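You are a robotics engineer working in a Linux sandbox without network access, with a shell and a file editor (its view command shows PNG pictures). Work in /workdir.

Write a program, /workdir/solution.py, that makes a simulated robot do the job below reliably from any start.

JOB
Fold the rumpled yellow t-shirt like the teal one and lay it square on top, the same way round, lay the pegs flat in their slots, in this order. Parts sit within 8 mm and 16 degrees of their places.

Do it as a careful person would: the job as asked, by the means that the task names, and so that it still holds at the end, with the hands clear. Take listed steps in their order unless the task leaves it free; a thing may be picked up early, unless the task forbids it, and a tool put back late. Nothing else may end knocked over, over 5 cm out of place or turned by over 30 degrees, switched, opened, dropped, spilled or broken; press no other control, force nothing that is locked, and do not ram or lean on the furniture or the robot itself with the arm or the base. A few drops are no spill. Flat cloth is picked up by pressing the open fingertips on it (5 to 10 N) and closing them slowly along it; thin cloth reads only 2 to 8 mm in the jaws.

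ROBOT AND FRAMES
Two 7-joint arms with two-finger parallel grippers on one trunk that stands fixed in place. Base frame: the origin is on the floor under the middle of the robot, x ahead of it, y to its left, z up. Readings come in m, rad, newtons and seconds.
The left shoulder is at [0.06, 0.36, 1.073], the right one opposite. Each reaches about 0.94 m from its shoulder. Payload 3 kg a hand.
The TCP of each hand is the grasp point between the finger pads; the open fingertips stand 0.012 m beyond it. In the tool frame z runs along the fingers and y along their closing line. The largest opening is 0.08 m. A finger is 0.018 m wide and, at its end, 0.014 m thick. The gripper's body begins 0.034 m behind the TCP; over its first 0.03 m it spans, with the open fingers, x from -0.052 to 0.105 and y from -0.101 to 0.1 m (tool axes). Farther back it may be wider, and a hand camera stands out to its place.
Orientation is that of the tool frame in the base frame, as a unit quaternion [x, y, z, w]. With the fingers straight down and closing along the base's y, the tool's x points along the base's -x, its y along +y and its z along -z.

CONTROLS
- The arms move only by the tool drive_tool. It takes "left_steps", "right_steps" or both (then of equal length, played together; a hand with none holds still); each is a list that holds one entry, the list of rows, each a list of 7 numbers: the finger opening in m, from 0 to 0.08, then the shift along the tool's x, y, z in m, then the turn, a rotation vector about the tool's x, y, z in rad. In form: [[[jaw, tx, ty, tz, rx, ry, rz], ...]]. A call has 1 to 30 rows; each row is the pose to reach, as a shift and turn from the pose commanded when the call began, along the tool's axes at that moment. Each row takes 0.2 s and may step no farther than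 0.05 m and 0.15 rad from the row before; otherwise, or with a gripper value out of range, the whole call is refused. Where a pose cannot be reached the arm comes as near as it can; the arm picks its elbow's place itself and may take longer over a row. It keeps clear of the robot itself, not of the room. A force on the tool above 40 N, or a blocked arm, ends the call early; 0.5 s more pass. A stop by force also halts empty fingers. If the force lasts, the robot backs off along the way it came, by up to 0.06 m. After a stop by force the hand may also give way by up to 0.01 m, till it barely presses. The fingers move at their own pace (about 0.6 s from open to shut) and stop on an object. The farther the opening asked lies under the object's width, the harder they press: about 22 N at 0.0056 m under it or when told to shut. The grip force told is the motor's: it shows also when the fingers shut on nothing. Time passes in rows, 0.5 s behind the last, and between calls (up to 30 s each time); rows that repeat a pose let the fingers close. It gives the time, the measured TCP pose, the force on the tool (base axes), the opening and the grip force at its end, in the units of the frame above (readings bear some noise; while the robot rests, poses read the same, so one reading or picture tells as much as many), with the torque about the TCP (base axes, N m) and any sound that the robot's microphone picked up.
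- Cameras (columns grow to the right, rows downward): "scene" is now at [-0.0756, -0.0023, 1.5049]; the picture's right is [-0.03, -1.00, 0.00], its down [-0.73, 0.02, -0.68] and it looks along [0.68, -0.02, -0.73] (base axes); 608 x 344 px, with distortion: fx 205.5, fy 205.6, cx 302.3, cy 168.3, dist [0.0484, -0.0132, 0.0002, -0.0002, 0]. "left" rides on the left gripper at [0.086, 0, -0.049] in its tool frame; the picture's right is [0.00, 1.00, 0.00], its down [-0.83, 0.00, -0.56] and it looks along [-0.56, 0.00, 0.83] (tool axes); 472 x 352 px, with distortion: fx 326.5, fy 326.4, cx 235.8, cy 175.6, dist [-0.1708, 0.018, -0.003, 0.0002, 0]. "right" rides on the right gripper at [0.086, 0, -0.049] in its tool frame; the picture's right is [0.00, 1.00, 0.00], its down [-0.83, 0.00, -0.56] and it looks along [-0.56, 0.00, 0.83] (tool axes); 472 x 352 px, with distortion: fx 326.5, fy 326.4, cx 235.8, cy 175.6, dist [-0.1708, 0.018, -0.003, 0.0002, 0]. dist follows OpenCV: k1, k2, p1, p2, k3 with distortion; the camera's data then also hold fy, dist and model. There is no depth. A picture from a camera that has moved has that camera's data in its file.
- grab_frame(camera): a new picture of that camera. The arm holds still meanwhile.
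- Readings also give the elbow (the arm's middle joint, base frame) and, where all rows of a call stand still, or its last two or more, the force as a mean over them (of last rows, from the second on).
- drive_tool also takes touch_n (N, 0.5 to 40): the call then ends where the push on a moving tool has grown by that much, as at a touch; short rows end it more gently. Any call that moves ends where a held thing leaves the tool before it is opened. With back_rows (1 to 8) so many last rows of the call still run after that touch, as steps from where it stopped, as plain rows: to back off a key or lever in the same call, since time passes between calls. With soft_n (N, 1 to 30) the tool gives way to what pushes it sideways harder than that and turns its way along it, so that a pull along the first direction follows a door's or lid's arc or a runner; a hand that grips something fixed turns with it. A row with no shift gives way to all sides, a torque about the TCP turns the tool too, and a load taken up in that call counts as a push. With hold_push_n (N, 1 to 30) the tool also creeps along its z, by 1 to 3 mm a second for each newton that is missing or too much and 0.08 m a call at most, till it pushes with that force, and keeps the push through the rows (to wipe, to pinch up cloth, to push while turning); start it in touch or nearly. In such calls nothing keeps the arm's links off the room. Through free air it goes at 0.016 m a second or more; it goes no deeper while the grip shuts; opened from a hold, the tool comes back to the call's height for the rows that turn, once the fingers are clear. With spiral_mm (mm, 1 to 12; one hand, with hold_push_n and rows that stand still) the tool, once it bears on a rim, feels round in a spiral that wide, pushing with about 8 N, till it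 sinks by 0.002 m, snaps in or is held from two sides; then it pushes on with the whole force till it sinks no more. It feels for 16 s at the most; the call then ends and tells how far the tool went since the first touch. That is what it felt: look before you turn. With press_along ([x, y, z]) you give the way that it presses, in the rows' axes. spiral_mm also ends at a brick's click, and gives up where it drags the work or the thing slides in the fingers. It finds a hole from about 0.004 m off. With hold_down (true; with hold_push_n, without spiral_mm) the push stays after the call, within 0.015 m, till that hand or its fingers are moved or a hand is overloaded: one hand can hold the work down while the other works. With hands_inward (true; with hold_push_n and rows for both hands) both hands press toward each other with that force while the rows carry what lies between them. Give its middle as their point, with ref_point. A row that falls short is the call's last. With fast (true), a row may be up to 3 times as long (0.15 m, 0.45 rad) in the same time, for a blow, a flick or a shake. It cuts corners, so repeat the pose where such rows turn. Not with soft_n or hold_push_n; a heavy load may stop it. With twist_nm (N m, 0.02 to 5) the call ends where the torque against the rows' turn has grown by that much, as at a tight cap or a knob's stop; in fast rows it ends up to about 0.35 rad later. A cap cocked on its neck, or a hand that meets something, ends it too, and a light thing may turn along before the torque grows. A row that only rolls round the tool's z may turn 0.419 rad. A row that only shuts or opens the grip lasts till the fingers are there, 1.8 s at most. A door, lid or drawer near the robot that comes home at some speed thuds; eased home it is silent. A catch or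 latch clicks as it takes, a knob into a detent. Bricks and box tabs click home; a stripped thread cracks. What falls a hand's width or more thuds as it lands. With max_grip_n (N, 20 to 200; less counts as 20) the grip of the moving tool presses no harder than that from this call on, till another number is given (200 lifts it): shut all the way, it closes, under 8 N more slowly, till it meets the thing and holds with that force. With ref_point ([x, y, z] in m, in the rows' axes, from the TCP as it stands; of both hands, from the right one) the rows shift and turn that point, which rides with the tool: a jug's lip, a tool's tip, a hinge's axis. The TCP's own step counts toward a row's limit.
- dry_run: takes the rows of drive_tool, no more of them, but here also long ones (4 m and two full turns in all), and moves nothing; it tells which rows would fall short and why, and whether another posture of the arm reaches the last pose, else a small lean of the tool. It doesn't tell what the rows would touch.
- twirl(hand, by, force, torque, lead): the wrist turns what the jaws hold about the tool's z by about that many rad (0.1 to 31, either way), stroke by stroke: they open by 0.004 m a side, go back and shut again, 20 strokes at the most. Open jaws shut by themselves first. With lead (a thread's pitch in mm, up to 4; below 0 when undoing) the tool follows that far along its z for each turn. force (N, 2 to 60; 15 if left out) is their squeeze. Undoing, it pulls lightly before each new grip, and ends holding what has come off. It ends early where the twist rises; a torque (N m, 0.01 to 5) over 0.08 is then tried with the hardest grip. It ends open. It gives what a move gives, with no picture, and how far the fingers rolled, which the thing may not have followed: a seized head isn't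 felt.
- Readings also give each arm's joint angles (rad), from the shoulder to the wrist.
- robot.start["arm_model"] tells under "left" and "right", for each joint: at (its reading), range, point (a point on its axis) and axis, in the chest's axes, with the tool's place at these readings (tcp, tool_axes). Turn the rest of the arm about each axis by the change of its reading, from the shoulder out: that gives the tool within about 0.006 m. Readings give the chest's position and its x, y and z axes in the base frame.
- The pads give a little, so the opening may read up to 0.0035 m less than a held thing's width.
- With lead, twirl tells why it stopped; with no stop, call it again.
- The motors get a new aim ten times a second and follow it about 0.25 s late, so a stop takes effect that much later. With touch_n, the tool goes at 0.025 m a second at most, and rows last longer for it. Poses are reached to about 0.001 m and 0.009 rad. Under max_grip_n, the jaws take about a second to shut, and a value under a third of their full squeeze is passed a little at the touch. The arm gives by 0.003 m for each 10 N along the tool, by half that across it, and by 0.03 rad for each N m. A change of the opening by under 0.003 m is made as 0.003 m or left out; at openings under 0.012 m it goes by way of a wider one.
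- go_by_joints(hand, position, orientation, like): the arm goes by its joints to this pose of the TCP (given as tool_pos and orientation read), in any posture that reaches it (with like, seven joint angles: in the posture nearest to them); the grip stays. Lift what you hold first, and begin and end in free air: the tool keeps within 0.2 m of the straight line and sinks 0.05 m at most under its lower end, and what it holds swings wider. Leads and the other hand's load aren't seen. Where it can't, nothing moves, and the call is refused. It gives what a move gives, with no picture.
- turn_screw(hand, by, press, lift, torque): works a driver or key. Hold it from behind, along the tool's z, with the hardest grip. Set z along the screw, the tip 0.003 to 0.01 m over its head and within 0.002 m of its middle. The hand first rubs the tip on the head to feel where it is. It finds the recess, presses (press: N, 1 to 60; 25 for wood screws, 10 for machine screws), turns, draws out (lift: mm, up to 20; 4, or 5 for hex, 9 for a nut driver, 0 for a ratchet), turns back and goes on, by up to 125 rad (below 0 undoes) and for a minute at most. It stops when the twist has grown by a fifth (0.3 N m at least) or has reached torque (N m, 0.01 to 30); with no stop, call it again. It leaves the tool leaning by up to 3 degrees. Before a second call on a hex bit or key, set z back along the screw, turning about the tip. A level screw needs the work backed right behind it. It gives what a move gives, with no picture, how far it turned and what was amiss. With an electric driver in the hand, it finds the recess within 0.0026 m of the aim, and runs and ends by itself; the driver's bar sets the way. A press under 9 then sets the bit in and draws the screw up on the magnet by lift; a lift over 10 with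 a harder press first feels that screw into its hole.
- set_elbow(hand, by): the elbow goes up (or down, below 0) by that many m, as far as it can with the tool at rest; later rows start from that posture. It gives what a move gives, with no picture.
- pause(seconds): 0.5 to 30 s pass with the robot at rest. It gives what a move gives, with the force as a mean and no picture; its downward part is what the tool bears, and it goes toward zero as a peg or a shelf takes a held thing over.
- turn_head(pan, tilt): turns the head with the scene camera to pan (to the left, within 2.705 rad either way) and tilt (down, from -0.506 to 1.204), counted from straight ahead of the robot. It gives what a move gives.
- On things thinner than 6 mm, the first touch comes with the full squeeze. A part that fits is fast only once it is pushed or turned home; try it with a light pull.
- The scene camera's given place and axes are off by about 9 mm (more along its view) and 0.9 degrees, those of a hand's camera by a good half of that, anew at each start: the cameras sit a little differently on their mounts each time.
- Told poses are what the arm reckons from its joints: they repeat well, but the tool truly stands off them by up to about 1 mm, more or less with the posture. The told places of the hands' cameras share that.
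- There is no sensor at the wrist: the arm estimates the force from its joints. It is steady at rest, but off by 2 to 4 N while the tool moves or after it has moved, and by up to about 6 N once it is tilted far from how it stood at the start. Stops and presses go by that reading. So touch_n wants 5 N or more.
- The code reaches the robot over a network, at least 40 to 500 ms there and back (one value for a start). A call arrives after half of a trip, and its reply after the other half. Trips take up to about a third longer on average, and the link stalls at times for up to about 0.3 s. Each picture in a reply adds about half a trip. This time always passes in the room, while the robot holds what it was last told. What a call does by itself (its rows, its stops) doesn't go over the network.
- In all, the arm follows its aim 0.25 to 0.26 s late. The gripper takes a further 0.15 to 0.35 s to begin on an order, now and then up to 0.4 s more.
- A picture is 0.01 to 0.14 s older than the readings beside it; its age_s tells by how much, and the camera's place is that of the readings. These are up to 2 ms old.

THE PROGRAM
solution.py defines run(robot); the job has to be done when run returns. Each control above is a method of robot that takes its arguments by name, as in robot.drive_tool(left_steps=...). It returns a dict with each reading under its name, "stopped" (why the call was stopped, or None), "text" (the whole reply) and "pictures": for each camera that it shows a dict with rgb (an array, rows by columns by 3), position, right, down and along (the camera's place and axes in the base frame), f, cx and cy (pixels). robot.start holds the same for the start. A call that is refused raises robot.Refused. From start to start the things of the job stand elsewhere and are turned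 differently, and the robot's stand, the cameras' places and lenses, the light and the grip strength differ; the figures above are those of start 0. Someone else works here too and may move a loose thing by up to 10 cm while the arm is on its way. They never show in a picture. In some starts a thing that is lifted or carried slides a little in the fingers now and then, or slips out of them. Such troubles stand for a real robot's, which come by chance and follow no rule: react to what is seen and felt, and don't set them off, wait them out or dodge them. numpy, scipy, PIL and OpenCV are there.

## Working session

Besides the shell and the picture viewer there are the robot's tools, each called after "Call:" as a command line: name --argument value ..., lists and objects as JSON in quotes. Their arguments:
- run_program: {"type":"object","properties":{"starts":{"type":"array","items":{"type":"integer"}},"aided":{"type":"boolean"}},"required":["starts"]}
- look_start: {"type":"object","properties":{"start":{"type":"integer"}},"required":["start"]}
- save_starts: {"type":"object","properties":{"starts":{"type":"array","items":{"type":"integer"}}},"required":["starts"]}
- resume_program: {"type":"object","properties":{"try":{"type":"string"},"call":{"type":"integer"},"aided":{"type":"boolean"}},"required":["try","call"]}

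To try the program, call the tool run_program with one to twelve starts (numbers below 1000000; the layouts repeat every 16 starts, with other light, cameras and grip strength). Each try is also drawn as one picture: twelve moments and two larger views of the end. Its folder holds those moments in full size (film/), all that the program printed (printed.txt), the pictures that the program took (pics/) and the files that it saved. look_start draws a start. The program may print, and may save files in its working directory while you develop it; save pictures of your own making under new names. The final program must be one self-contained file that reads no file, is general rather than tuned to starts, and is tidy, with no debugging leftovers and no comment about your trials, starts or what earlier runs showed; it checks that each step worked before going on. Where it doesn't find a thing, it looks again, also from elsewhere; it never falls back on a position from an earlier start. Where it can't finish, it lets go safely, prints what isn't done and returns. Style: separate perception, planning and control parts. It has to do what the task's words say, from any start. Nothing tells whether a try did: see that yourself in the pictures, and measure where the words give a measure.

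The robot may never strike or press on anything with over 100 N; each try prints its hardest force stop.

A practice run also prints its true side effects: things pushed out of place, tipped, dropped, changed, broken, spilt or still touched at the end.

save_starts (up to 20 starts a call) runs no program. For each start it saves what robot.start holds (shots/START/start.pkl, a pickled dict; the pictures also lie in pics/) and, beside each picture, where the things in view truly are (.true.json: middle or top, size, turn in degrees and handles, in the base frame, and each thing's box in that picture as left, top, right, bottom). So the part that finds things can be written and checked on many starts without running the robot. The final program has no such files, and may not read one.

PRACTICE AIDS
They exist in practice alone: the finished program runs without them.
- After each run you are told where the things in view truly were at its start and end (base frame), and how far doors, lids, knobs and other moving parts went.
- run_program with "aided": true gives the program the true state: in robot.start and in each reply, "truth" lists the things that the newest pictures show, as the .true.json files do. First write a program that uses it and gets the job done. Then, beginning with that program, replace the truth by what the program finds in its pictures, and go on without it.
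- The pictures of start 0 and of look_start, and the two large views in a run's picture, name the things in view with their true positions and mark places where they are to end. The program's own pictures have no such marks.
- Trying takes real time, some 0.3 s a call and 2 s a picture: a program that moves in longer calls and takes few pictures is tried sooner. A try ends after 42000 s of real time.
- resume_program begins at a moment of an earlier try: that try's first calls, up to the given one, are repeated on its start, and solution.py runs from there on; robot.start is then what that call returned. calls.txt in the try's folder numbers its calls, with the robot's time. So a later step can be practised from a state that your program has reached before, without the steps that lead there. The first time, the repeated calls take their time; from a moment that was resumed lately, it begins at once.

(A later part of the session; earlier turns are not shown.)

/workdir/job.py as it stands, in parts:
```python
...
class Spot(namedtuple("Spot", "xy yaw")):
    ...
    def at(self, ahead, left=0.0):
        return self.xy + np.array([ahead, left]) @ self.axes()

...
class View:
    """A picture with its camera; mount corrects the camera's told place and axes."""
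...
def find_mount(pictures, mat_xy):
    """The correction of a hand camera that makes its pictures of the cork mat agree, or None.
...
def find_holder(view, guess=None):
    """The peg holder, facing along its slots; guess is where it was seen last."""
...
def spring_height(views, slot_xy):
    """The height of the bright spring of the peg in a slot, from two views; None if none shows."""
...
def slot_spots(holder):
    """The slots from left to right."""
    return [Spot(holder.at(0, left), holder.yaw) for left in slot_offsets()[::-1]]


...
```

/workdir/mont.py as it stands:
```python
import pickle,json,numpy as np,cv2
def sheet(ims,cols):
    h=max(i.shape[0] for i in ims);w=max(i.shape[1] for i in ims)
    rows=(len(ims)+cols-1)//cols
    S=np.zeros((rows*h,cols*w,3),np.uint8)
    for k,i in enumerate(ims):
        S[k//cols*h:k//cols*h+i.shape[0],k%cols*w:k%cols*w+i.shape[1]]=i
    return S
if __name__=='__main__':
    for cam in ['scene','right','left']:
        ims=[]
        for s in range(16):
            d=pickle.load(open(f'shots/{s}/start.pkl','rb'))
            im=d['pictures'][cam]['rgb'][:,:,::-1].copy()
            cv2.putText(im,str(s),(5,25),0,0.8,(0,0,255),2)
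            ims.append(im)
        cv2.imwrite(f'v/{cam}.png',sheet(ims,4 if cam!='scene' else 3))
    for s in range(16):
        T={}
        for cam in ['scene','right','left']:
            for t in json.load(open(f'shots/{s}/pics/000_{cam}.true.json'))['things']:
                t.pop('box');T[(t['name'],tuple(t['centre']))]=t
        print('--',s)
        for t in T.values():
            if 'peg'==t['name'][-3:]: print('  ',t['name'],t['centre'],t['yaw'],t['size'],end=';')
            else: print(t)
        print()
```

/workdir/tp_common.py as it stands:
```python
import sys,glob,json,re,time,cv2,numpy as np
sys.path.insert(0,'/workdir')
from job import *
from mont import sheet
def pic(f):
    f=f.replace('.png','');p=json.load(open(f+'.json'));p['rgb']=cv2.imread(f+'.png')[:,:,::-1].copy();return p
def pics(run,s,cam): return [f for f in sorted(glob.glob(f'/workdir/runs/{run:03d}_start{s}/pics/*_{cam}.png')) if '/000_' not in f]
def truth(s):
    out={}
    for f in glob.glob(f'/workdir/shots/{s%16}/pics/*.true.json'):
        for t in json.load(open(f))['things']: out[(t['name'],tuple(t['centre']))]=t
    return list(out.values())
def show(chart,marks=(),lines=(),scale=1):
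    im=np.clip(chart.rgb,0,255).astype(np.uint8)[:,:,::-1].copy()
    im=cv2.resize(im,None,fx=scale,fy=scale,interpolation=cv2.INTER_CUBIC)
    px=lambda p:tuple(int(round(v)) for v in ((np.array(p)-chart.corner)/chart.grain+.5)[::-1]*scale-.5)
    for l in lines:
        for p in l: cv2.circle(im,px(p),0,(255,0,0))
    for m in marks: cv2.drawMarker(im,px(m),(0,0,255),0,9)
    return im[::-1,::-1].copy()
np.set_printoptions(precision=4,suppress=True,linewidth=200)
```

Call:
run_program --starts '[9,13,14]' --aided true

```text
start 9: the program ran to its end; ended at 240 s after 189 calls; force stops 0; side effects: none; picture: runs/019_start9/film.png
truly, at the start (base frame, m): yellow t-shirt middle [0.821, -0.126, 0.772], its own corners (two of the hem, then the upper outer ends) [[0.742, -0.13, 0.741], [0.814, -0.122, 0.741], [0.87, -0.224, 0.741], [0.766, -0.049, 0.741]], the middle of its top edge [0.905, -0.148, 0.745], 21% lying open; peg holder middle [0.857, 0.293, 0.753], turned -96.0 degrees; red peg middle [0.748, 0.371, 0.754], turned -12.0 degrees; red peg middle [0.74, 0.305, 0.754], turned 178.0 degrees; red peg middle [0.733, 0.239, 0.754], turned -1.0 degrees; red peg middle [0.642, 0.356, 0.754], turned 163.0 degrees; red peg middle [0.634, 0.276, 0.754], turned -20.0 degrees
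truly, at the end (base frame, m): yellow t-shirt middle [0.821, -0.126, 0.772], its own corners (two of the hem, then the upper outer ends) [[0.742, -0.13, 0.741], [0.814, -0.122, 0.741], [0.87, -0.224, 0.741], [0.766, -0.049, 0.741]], the middle of its top edge [0.905, -0.148, 0.745], 21% lying open; peg holder middle [0.857, 0.293, 0.753], turned -96.0 degrees; red peg middle [0.866, 0.361, 0.762], turned -6.0 degrees; red peg middle [0.866, 0.361, 0.778], turned 175.0 degrees; red peg middle [0.734, 0.239, 0.754], turned -1.0 degrees; red peg middle [0.864, 0.418, 0.748], turned -172.0 degrees; red peg middle [0.634, 0.276, 0.754], turned -20.0 degrees; cork mat middle [0.753, 0.304, 0.743], turned -96.0 degrees; folded teal t-shirt middle [0.772, -0.488, 0.777], turned -107.0 degrees; folded red t-shirt middle [0.771, -0.484, 0.756], turned -110.0 degrees; white laundry board middle [0.771, -0.485, 0.743], turned -108.0 degrees; hall door lever middle [0.589, -0.834, 1.021], turned to -0.0 degrees (shut 0.0, open 40.0)
truly, parts that move: hall door lever turns from 0 (shut) to 40 (open) degrees: -0 at the start, -0 to -0 on the way, -0 at the end

start 13: the program ran to its end; ended at 222 s after 160 calls; force stops 0; side effects: none; picture: runs/019_start13/film.png
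truly, at the start (base frame, m): yellow t-shirt middle [0.821, -0.126, 0.772], its own corners (two of the hem, then the upper outer ends) [[0.742, -0.13, 0.741], [0.814, -0.122, 0.741], [0.87, -0.224, 0.741], [0.766, -0.049, 0.741]], the middle of its top edge [0.905, -0.148, 0.745], 21% lying open; peg holder middle [0.863, 0.295, 0.753], turned -90.0 degrees; red peg middle [0.746, 0.361, 0.754], turned -6.0 degrees; red peg middle [0.746, 0.295, 0.754], turned -176.0 degrees; red peg middle [0.746, 0.229, 0.754], turned 5.0 degrees; red peg middle [0.643, 0.335, 0.754], turned 169.0 degrees; red peg middle [0.643, 0.255, 0.754], turned -14.0 degrees; cork mat middle [0.758, 0.295, 0.743], turned -90.0 degrees
truly, at the end (base frame, m): yellow t-shirt middle [0.821, -0.126, 0.772], its own corners (two of the hem, then the upper outer ends) [[0.742, -0.13, 0.741], [0.814, -0.122, 0.741], [0.87, -0.224, 0.741], [0.766, -0.049, 0.741]], the middle of its top edge [0.905, -0.148, 0.745], 21% lying open; peg holder middle [0.863, 0.295, 0.753], turned -90.0 degrees; red peg middle [0.678, 0.354, 0.754], turned -6.0 degrees; red peg middle [0.746, 0.295, 0.754], turned -176.0 degrees; red peg middle [0.746, 0.229, 0.754], turned 5.0 degrees; red peg middle [0.648, 0.334, 0.754], turned 170.0 degrees; red peg middle [0.643, 0.255, 0.754], turned -14.0 degrees; cork mat middle [0.758, 0.295, 0.743], turned -90.0 degrees; folded teal t-shirt middle [0.743, -0.497, 0.777], turned -92.0 degrees; folded red t-shirt middle [0.741, -0.496, 0.756], turned -95.0 degrees; white laundry board middle [0.74, -0.494, 0.743], turned -93.0 degrees; hall door lever middle [0.589, -0.834, 1.021], turned to -0.0 degrees (shut 0.0, open 40.0)
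truly, parts that move: hall door lever turns from 0 (shut) to 40 (open) degrees: -0 at the start, -0 to -0 on the way, -0 at the end

start 14: the program ran to its end; ended at 263 s after 192 calls; force stops 12, the hardest at 58 N; side effects: none; picture: runs/019_start14/film.png
truly, at the start (base frame, m): yellow t-shirt middle [0.821, -0.126, 0.772], its own corners (two of the hem, then the upper outer ends) [[0.742, -0.13, 0.741], [0.814, -0.122, 0.741], [0.87, -0.225, 0.741], [0.766, -0.049, 0.741]], the middle of its top edge [0.905, -0.149, 0.745], 21% lying open; peg holder middle [0.863, 0.295, 0.753], turned -90.0 degrees; red peg middle [0.746, 0.361, 0.754], turned -6.0 degrees; red peg middle [0.746, 0.295, 0.754], turned -176.0 degrees; red peg middle [0.746, 0.229, 0.754], turned 5.0 degrees; red peg middle [0.643, 0.335, 0.754], turned 169.0 degrees; red peg middle [0.643, 0.255, 0.754], turned -14.0 degrees; cork mat middle [0.758, 0.295, 0.743], turned -90.0 degrees
truly, at the end (base frame, m): yellow t-shirt middle [0.821, -0.126, 0.772], its own corners (two of the hem, then the upper outer ends) [[0.742, -0.13, 0.741], [0.814, -0.122, 0.741], [0.87, -0.225, 0.741], [0.766, -0.049, 0.741]], the middle of its top edge [0.905, -0.149, 0.745], 21% lying open; peg holder middle [0.864, 0.295, 0.753], turned -90.0 degrees; red peg middle [0.865, 0.367, 0.762], turned -5.0 degrees; red peg middle [0.862, 0.329, 0.762], turned -179.0 degrees; red peg middle [0.747, 0.229, 0.754], turned 5.0 degrees; red peg middle [0.872, 0.365, 0.778], turned 178.0 degrees; red peg middle [0.644, 0.255, 0.754], turned -14.0 degrees; cork mat middle [0.759, 0.295, 0.743], turned -90.0 degrees; folded teal t-shirt middle [0.757, -0.447, 0.777],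 turned -89.0 degrees; folded red t-shirt middle [0.755, -0.444, 0.756], turned -92.0 degrees; white laundry board middle [0.754, -0.444, 0.743], turned -90.0 degrees
```

```bash
cd /workdir && cut -c1-230 runs/019_start9/log.txt | sed -n 1,100p
```

```text
span 0.152
1 t3 calibrate 10r  |l [0.659 0.271 1.021] o0.0801 f-1 e0.34 |r [0.621 -0.449 1.080] o0.0801 f1 e-0.37
2 t5 calibrate>search 3r  |l [0.661 0.269 1.019] o0.0801 f-1 e0.34
3 pic left
  = find_holder ('[0.847 0.290] -6.0', '[0.857 0.293] -6')
4 t7 calibrate 3r  |l [0.649 0.306 1.017] o0.0801 f-2 e0.35
5 pic left
6 t10 calibrate 9r  |l [0.690 0.313 0.821] o0.0801 f-2 e0.38
7 pic left
8 t13 calibrate 15r  |l [0.689 0.298 0.820] o0.0801 f-1 e0.28
9 pic left
10 t16 calibrate 9r  |l [0.587 0.073 0.972] o0.0801 f-2 e0.26
11 pic left
  = find_mount [0.004 0.004 -0.003 0.004 0.000 -0.004]
12 t19  7r  |l [0.600 0.051 1.080] o0.0801 f-1 e0.26
13 t20  3r  |r [0.600 -0.480 1.000] o0.0801 f2 e-0.38
14 t22  6r  |l [0.560 -0.120 1.100] o0.0801 f-1 e0.19
15 pic left
16 t24  4r  |l [0.600 0.050 1.079] o0.0801 f-1 e0.26
17 t26  5r  |l [0.700 0.161 0.952] o0.0801 f-2 e0.27
18 t29  9r  |l [0.740 0.158 0.920] o0.0801 f-0 e0.27 |r [0.700 -0.121 0.951] o0.0801 f1 e-0.29
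19 t32 hover 7r  |l [0.767 0.137 0.859] o0.0700 f-1 e0.29 |r [0.767 -0.017 0.859] o0.0700 f1 e-0.26
20 t33  3r  |l [0.767 0.135 0.810] o0.0700 f-2 e0.28 |r [0.766 -0.017 0.809] o0.0700 f3 e-0.26
21 t35 grip 1r  |l [0.767 0.135 0.810] o0.0000 f-2 e0.28 |r [0.766 -0.016 0.809] o0.0000 f3 e-0.26
22 t37  4r  |l [0.737 0.135 0.919] o0.0000 f-1 e0.29 |r [0.737 -0.016 0.918] o0.0000 f2 e-0.27
   err [0, 1]
23 t39  6r  |l [0.707 0.125 1.131] o0.0000 f-1 e0.31 |r [0.734 -0.025 1.131] o0.0000 f0 e-0.27
   err [1, 1]
24 t41  7r  |l [0.656 0.043 1.169] o0.0000 f-2 e0.30 |r [0.764 -0.064 1.169] o0.0000 f0 e-0.29
   err [1, 1]
25 t42  5r  |l [0.643 -0.017 1.149] o0.0000 f-2 e0.30 |r [0.768 -0.101 1.161] o0.0000 f1 e-0.30
   err [1, 1]
26 t44  4r  |l [0.626 -0.099 1.065] o0.0000 f-1 e0.27 |r [0.772 -0.145 1.075] o0.0000 f1 e-0.31
   err [1, 1]
27 t46  4r  |l [0.619 -0.169 1.005] o0.0000 f-2 e0.23 |r [0.767 -0.193 1.015] o0.0000 f2 e-0.34
   err [2, 1]
28 t48  5r  |l [0.599 -0.330 0.955] o0.0000 f-2 e0.13 |r [0.751 -0.352 0.965] o0.0000 f2 e-0.40
   err [2, 1]
29 t49  2r  |l [0.605 -0.289 0.960] o0.0000 f-2 e0.15 |r [0.755 -0.313 0.970] o0.0000 f2 e-0.39
   err [1, 1]
30 t51  3r  |l [0.611 -0.231 0.940] o0.0000 f-2 e0.18 |r [0.761 -0.252 0.950] o0.0000 f2 e-0.37
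   err [1, 1]
31 t53  3r  |l [0.616 -0.169 0.895] o0.0000 f-1 e0.20 |r [0.767 -0.194 0.905] o0.0000 f1 e-0.35
   err [1, 1]
32 t54  2r  |l [0.621 -0.137 0.875] o0.0000 f-1 e0.21 |r [0.771 -0.158 0.885] o0.0000 f1 e-0.33
   err [1, 0]
33 t55  2r  |l [0.622 -0.124 0.875] o0.0000 f-2 e0.21 |r [0.772 -0.147 0.885] o0.0000 f1 e-0.32
   err [1, 0]
34 t56 grip 1r  |l [0.622 -0.125 0.875] o0.0248 f-1 e0.21 |r [0.772 -0.147 0.885] o0.0248 f1 e-0.32
35 t57  2r  |l [0.615 -0.086 0.920] o0.0248 f-2 e0.24 |r [0.772 -0.137 0.945] o0.0248 f0 e-0.32
36 t59  6r  |l [0.540 0.100 0.999] o0.0794 f-0 e0.31
37 t63  18r  |r [0.600 -0.480 1.001] o0.0801 f1 e-0.38
38 t66  8r  |l [0.560 -0.121 1.100] o0.0794 f-4 e0.19
39 pic left
40 t68  10r  |l [0.659 0.270 1.021] o0.0794 f-2 e0.31
41 t70 lay_pegs>search 3r  |l [0.660 0.271 1.019] o0.0794 f-3 e0.31
42 pic left
  = find_holder ('[0.855 0.293] -6.1', '[0.857 0.293] -6')
  = survey_pegs ([0, 1, 2, 3, 4], ['[0.746 0.371] -11.9', '[0.642 0.357] -16.5', '[0.741 0.306] -2.6', '[0.632 0.276] -19.7', '[0.732 0.239] -0.9'])
43 t72 lay_pegs>take_peg 8r  |l [0.744 0.372 0.817] o0.0360 f-1 e0.33
44 pic left
45 t74 lay_pegs>take_peg 2r  |l [0.744 0.371 0.782] o0.0360 f-0 e0.33
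46 t75 take_peg>feel_down 2r  |l [0.744 0.372 0.767] o0.0360 f-0 e0.33
47 t76 take_peg>grip 1r  |l [0.744 0.371 0.767] o0.0154 f-0 e0.33
48 t77 lay_pegs>take_peg 3r  |l [0.744 0.371 0.767] o0.0154 f-0 e0.33
49 pic left
  = find_held_peg ('[0.941 -0.000]', ('[0.300 0.372]', ('[0.747 0.371 0.754]', -12.0, 0)))
50 t78 lay_pegs>take_peg 1r  |l [0.745 0.371 0.802] o0.0154 f-1 e0.33
51 t80 lay_pegs>seat_peg 3r  |l [0.861 0.360 0.803] o0.0154 f-1 e0.34
52 t81 lay_pegs>seat_peg 3r  |l [0.861 0.361 0.786] o0.0154 f-1 e0.34
53 pic left
  = find_held_peg ('[-0.121 -0.000]', ('[1.188 0.757]', ('[0.864 0.361 0.773]', -6.0, 0)))
  = find_holder ('[0.855 0.292] -5.7', '[0.857 0.293] -6')
54 t82 lay_pegs>seat_peg 1r  |l [0.861 0.360 0.786] o0.0154 f-0 e0.34
55 t84 seat_peg>feel_down 2r  |l [0.861 0.361 0.776] o0.0154 f1 e0.34
56 t85 seat_peg>grip 1r  |l [0.861 0.361 0.776] o0.0224 f1 e0.34
57 t86 lay_pegs>seat_peg 2r  |l [0.861 0.359 0.827] o0.0224 f0 e0.33
58 t89 lay_pegs>search 9r  |l [0.660 0.271 1.020] o0.0224 f-3 e0.31
59 pic left
  = find_holder ('[0.855 0.293] -6.2', '[0.857 0.293] -6')
  = survey_pegs ([0, 1, 2, 3, 4], ['[0.641 0.357] -16.5', '[0.740 0.306] -2.1', '[0.632 0.277] -20.0', '[0.732 0.239] 0.1'])
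60 t91 lay_pegs>take_peg 7r  |l [0.638 0.357 0.817] o0.0364 f-3 e0.33
61 pic left
62 t93 lay_pegs>take_peg 2r  |l [0.640 0.356 0.782] o0.0364 f-2 e0.33
63 t94 take_peg>feel_down 2r  |l [0.640 0.357 0.767] o0.0364 f-2 e0.34
64 t95 take_peg>grip 1r  |l [0.639 0.357 0.767] o0.0161 f-2 e0.34
65 t96 lay_pegs>take_peg 3r  |l [0.639 0.357 0.767] o0.0161 f-2 e0.34
66 pic left
  = find_held_peg ('[0.952 0.002]', ('[0.418 0.370]', ('[0.642 0.356 0.754]', 163.0, 0)))
67 t97 lay_pegs>take_peg 1r  |l [0.639 0.356 0.803] o0.0161 f-2 e0.33
68 t99 lay_pegs>seat_peg 5r  |l [0.860 0.360 0.801] o0.0161 f-2 e0.33
69 t100 lay_pegs>seat_peg 3r  |l [0.860 0.361 0.790] o0.0161 f4 e0.33
70 pic left
  = find_held_peg ('[-3.955 0.000]', ('[0.748 0.499]', ('[0.863 0.361 0.778]', 174.0, 1)))
  = find_holder ('[0.855 0.293] -6.0', '[0.857 0.293] -6')
71 t101 lay_pegs>seat_peg 1r  |l [0.866 0.360 0.790] o0.0161 f8 e0.33
72 t102 seat_peg>feel_down 2r stopped in row 2 (left hand): the force on the tool changed by as much as was asked; the commanded pose now lies on the row's line, as far along as the tool got |l [0.866 0.360 0.789] o0.0157 f-2 e0.3
   ! ["stopped in row 2 (left hand): the force on the tool changed by as much as was asked; the commanded pose now lies on the row's line, as far along as the tool got"]
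73 t104 seat_peg>grip 1r  |l [0.865 0.360 0.789] o0.0227 f-2 e0.33
74 t105 lay_pegs>seat_peg 2r  |l [0.866 0.361 0.827] o0.0227 f-1 e0.33
```

```bash
cd /workdir && for s in 13 14; do grep -v "pic \|find_holder" runs/019_start$s/log.txt | grep -n "err\|SHORT\|!" | cut -c1-140 | sort -t: -k2 -u | sort -n | head -16| tr '\n' ' '; echo; done; grep -n -A22 "survey_pegs" runs/019_start13/log.txt | head -34 | cut -c1-170; grep -n "let_go" runs/019_start1[34]/log.txt | cut -c1-220
```

```text
19:   err [0, 0] 21:   err [1, 1] 23:   err [2, 1] 25:   err [0, 1] 29:   err [1, 0] 61:   ! ["stopped in row 2 (left hand): the force on the tool changed by as much as was asked; the commanded pose now lies on the row's line 101:   ! ["stopped in row 2 (left hand): the force on the tool changed by as much as was asked; the commanded pose now lies on the row's lin 
19:   err [1, 1] 27:   err [0, 2] 31:   err [0, 1] 98:   ! ["stopped in row 2 (left hand): the force on the tool changed by as much as was asked; the commanded pose now lies on the row's line 105:   ! ['stops so far: 1, the hardest at 54 N', 'stopped in row 2 (left hand): the force on the tool passed its limit at 54 N (the reading 107:   ! ['stops so far: 1, the hardest at 54 N'] 116:   ! ['stops so far: 2, the hardest at 54 N', 'stopped in row 2 (left hand): the force on the tool passed its limit at 50 N (the reading 118:   ! ['stops so far: 2, the hardest at 54 N'] 127:   ! ['stops so far: 3, the hardest at 56 N', 'stopped in row 2 (left hand): the force on the tool passed its limit at 56 N (the reading 129:   ! ['stops so far: 3, the hardest at 56 N'] 140:   ! ['stops so far: 4, the hardest at 56 N', 'stopped in row 2 (left hand): the force on the tool passed its limit at 53 N (the reading 142:   ! ['stops so far: 4, the hardest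 at 56 N'] 153:   ! ['stops so far: 5, the hardest at 56 N', 'stopped in row 2 (left hand): the force on the tool passed its limit at 49 N (the reading 155:   ! ['stops so far: 5, the hardest at 56 N'] 166:   ! ['stops so far: 6, the hardest at 56 N', 'stopped in row 2 (left hand): the force on the tool passed its limit at 54 N (the reading 168:   ! ['stops so far: 6, the hardest at 56 N'] 
58:  = survey_pegs ([0, 1, 2, 3, 4], ['[0.745 0.364] -6.5', '[0.642 0.338] -10.5', '[0.747 0.297] 3.3', '[0.642 0.257] -14.1', '[0.745 0.231] 5.4'])
59-42 t74 lay_pegs>take_peg 8r  |l [0.743 0.366 0.818] o0.0360 f-1 e0.36
60-43 pic left
61-44 t76 lay_pegs>take_peg 2r  |l [0.744 0.362 0.782] o0.0360 f-1 e0.36
62-45 t77 take_peg>feel_down 2r  |l [0.743 0.362 0.768] o0.0360 f-1 e0.36
63-46 t78 take_peg>grip 1r  |l [0.743 0.362 0.767] o0.0000 f-1 e0.36
64-47 t80 lay_pegs>grip 1r  |l [0.743 0.362 0.767] o0.0360 f-1 e0.36
65-48 t81 lay_pegs 2r  |l [0.744 0.362 0.817] o0.0360 f-2 e0.36
66-49 t83 lay_pegs>search 8r  |l [0.660 0.269 1.020] o0.0360 f0 e0.33
67-50 pic left
68-  = find_holder ('[0.861 0.298] -0.0', '[0.863 0.295] 0')
69:  = survey_pegs ([0, 1, 2, 3, 4], ['[0.677 0.358] -6.3', '[0.643 0.339] -10.3', '[0.746 0.298] 3.1', '[0.642 0.257] -13.8', '[0.745 0.231] 5.5'])
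70-51 t86 lay_pegs>take_peg 7r  |l [0.674 0.358 0.817] o0.0360 f1 e0.36
71-52 pic left
72-53 t87 lay_pegs>take_peg 2r  |l [0.675 0.355 0.782] o0.0360 f-2 e0.36
73-54 t89 take_peg>feel_down 2r stopped in row 2 (left hand): the force on the tool changed by as much as was asked; the commanded pose now lies on the row's line, as far
74-   ! ["stopped in row 2 (left hand): the force on the tool changed by as much as was asked; the commanded pose now lies on the row's line, as far along as the tool got
75-55 t90 lay_pegs>grip 1r  |l [0.675 0.356 0.775] o0.0360 f-2 e0.36
76-56 t91 lay_pegs 2r  |l [0.676 0.356 0.824] o0.0360 f-2 e0.36
77-57 t93 lay_pegs>search 7r  |l [0.660 0.269 1.020] o0.0360 f-1 e0.33
78-58 pic left
79-  = find_holder ('[0.862 0.298] 0.2', '[0.863 0.295] 0')
80:  = survey_pegs ([0, 1, 2, 3, 4], ['[0.677 0.358] -6.3', '[0.643 0.338] -10.0', '[0.747 0.298] 3.5', '[0.642 0.257] -13.8', '[0.745 0.231] 5.8'])
81-59 t96 lay_pegs>take_peg 7r  |l [0.674 0.358 0.817] o0.0360 f-2 e0.36
82-60 pic left
83-61 t97 lay_pegs>take_peg 2r  |l [0.676 0.355 0.782] o0.0360 f-2 e0.36
84-62 t99 take_peg>feel_down 2r stopped in row 2 (left hand): the force on the tool changed by as much as was asked; the commanded pose now lies on the row's line, as far
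85-   ! ["stopped in row 2 (left hand): the force on the tool changed by as much as was asked; the commanded pose now lies on the row's line, as far along as the tool got
86-63 t100 lay_pegs>grip 1r  |l [0.677 0.355 0.775] o0.0360 f-2 e0.36
87-64 t101 lay_pegs 2r  |l [0.677 0.356 0.825] o0.0360 f-2 e0.36
88-65 t103 lay_pegs>search 7r  |l [0.660 0.271 1.020] o0.0360 f-1 e0.33
89-66 pic left
90-  = find_holder ('[0.862 0.298] 0.1', '[0.863 0.295] 0')
91:  = survey_pegs ([0, 1, 2, 3, 4], ['[0.677 0.358] -5.9', '[0.643 0.338] -10.1', '[0.746 0.298] 3.0', '[0.642 0.258] -13.8', '[0.745 0.232] 6.0'])
runs/019_start13/log.txt:49:34 t59 let_go 3r  |l [0.622 -0.125 0.837] o0.0000 f-0 e0.22 |r [0.766 -0.147 0.847] o0.0000 f-0 e-0.30
runs/019_start13/log.txt:50:35 t60 let_go>grip 1r  |l [0.622 -0.126 0.837] o0.0300 f0 e0.22 |r [0.765 -0.147 0.847] o0.0300 f0 e-0.30
runs/019_start13/log.txt:51:36 t62 let_go 3r  |l [0.622 -0.126 0.960] o0.0300 f-1 e0.23 |r [0.765 -0.147 0.960] o0.0300 f-1 e-0.30
runs/019_start13/log.txt:52:37 t63 let_go>grip 1r  |l [0.622 -0.126 0.961] o0.0797 f-0 e0.23 |r [0.765 -0.147 0.960] o0.0799 f-2 e-0.30
runs/019_start13/log.txt:53:38 t65 let_go>rest joints  |l [0.660 0.270 1.020] o0.0797 f-1 e0.33
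runs/019_start13/log.txt:54:39 t70 let_go>rest joints  |r [0.620 -0.450 1.080] o0.0799 f-2 e-0.38
runs/019_start14/log.txt:49:34 t56 let_go 3r  |l [0.622 -0.125 0.839] o0.0000 f-2 e0.22 |r [0.756 -0.146 0.849] o0.0000 f-0 e-0.32
runs/019_start14/log.txt:50:35 t58 let_go>grip 1r  |l [0.622 -0.124 0.838] o0.0300 f-2 e0.22 |r [0.756 -0.147 0.849] o0.0300 f-0 e-0.32
runs/019_start14/log.txt:51:36 t59 let_go 3r  |l [0.621 -0.125 0.959] o0.0300 f-3 e0.24 |r [0.756 -0.147 0.959] o0.0300 f-1 e-0.33
runs/019_start14/log.txt:52:37 t61 let_go>grip 1r  |l [0.621 -0.125 0.960] o0.0799 f-2 e0.24 |r [0.756 -0.146 0.960] o0.0799 f-1 e-0.33
runs/019_start14/log.txt:53:38 t64 let_go>rest joints  |l [0.660 0.270 1.020] o0.0799 f0 e0.33
runs/019_start14/log.txt:54:39 t68 let_go>rest joints  |r [0.620 -0.450 1.080] o0.0799 f-1 e-0.39
```

```bash
cd /workdir && ls runs/019_start9/pics | grep png | head -30 | tr '\n' ' '; python3 - <<'E'
from tp_common import *
fs=pics(19,9,'left')
cv2.imwrite('v/a.png',sheet([cv2.imread(f) for f in fs[7:13]],3))
E
```

```text
000_left.png 000_right.png 000_scene.png 004_left.png 006_left.png 008_left.png 011_left.png 013_left.png 018_left.png 050_left.png 053_left.png 056_left.png 061_left.png 066_left.png 074_left.png 076_left.png 082_left.png 087_left.png 094_left.png 096_left.png 102_left.png 107_left.png 114_left.png 116_left.png 122_left.png 128_left.png 130_left.png 132_left.png 137_left.png 139_left.png 
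```

View /workdir/v/a.png

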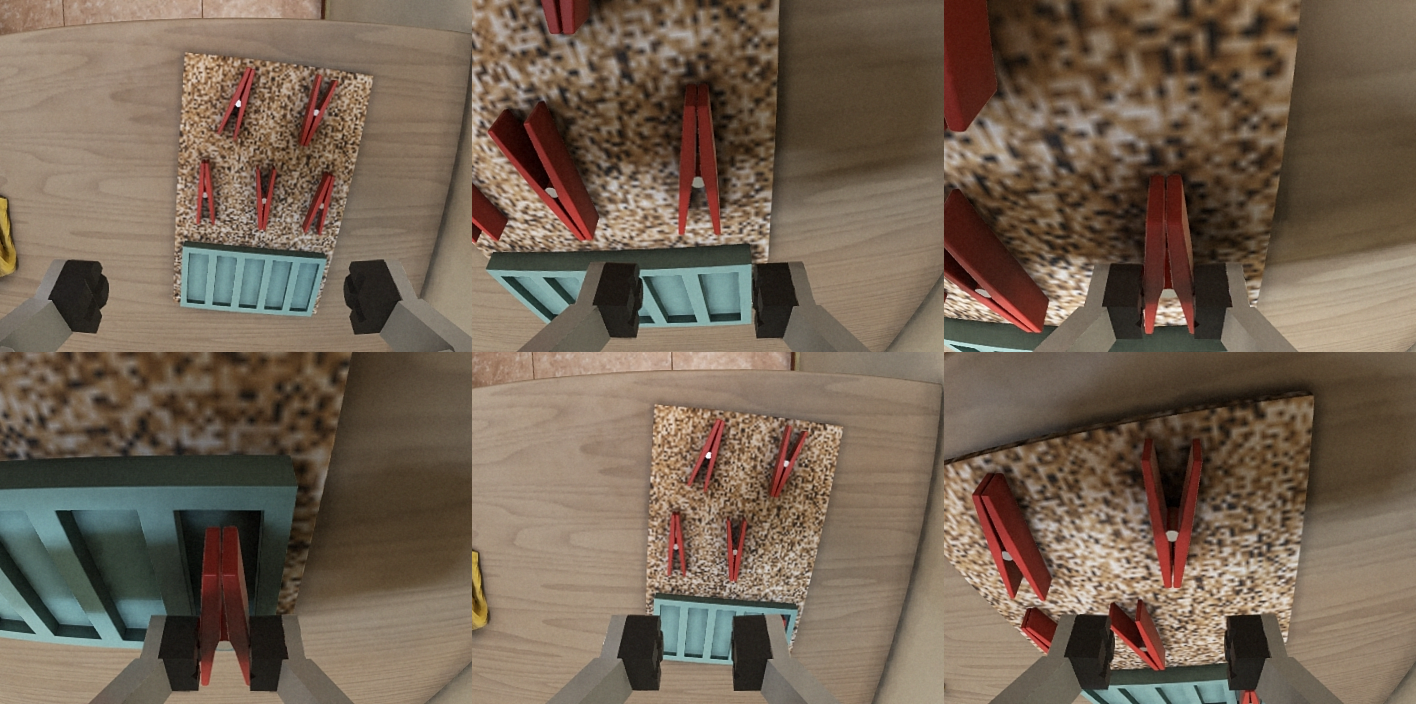

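```bash
cd /workdir
grep -h "find_held_peg" runs/019_start*/log.txt | cut -c18-90 | awk 'NR<=22' | tr '\n' ' '; python3 - <<'E'
from tp_common import *
for s in (9,14):
    fs=pics(19,s,'left');H0=find_holder(View(pic(fs[0])))
    m=find_mount([pic(f) for f in fs[1:5]],H0.at(-0.15));V=[View(pic(f),m) for f in fs[-4:]]
    H=find_holder(V[0]);print(s,[spring_height([V[1],V[2]],sl.xy) for sl in slot_spots(H)])
cv2.imwrite('v/a.png',sheet([cv2.imread(f) for f in fs[-3:]],3))
E
```

```text
 ('[0.810 -0.000]', ('[-1.587 1.463]', ('[0.746 0.362 0.754]', -5.0, 0)))  ('[2.499 0.000]', ('[-0.436 0.674]', ('[0.863 0.363 0.775]', 1.0, 0)))  ('[1.292 1.136]', ('[-1.571 0.941]', ('[0.746 0.295 0.754]', -176.0, 0))  ('[1.504 0.721]', ('[-0.779 0.441]', ('[0.863 0.329 0.774]', -179.0, 0))  ('[1.447 2.257]', ('[-1.606 1.082]', ('[0.643 0.336 0.754]', 168.0, 0)))  ('[-4.501 -0.000]', ('[-1.527 0.158]', ('[0.862 0.363 0.778]', 180.0, 0)  ('[0.941 -0.000]', ('[0.300 0.372]', ('[0.747 0.371 0.754]', -12.0, 0)))  ('[-0.121 -0.000]', ('[1.188 0.757]', ('[0.864 0.361 0.773]', -6.0, 0)))  ('[0.952 0.002]', ('[0.418 0.370]', ('[0.642 0.356 0.754]', 163.0, 0)))  ('[-3.955 0.000]', ('[0.748 0.499]', ('[0.863 0.361 0.778]', 174.0, 1)))  ('[1.363 -0.846]', ('[1.408 -0.011]', ('[0.741 0.305 0.754]', 178.0, 0))  ('[-2.448 0.000]', ('[2.074 1.590]', ('[0.865 0.362 0.778]', 174.0, 0)))  ('[1.265 2.508]', ('[7.468 0.786]', ('[0.883 0.427 0.748]', -171.0, 180) Traceback (most recent call last):
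  File "<stdin>", line 5, in <module>
  File "/workdir/job.py", line 713, in slot_spots
    return [Spot(holder.at(0, left), holder.yaw) for left in slot_offsets()[::-1]]
                 ^^^^^^^^^
AttributeError: 'NoneType' object has no attribute 'at'
```

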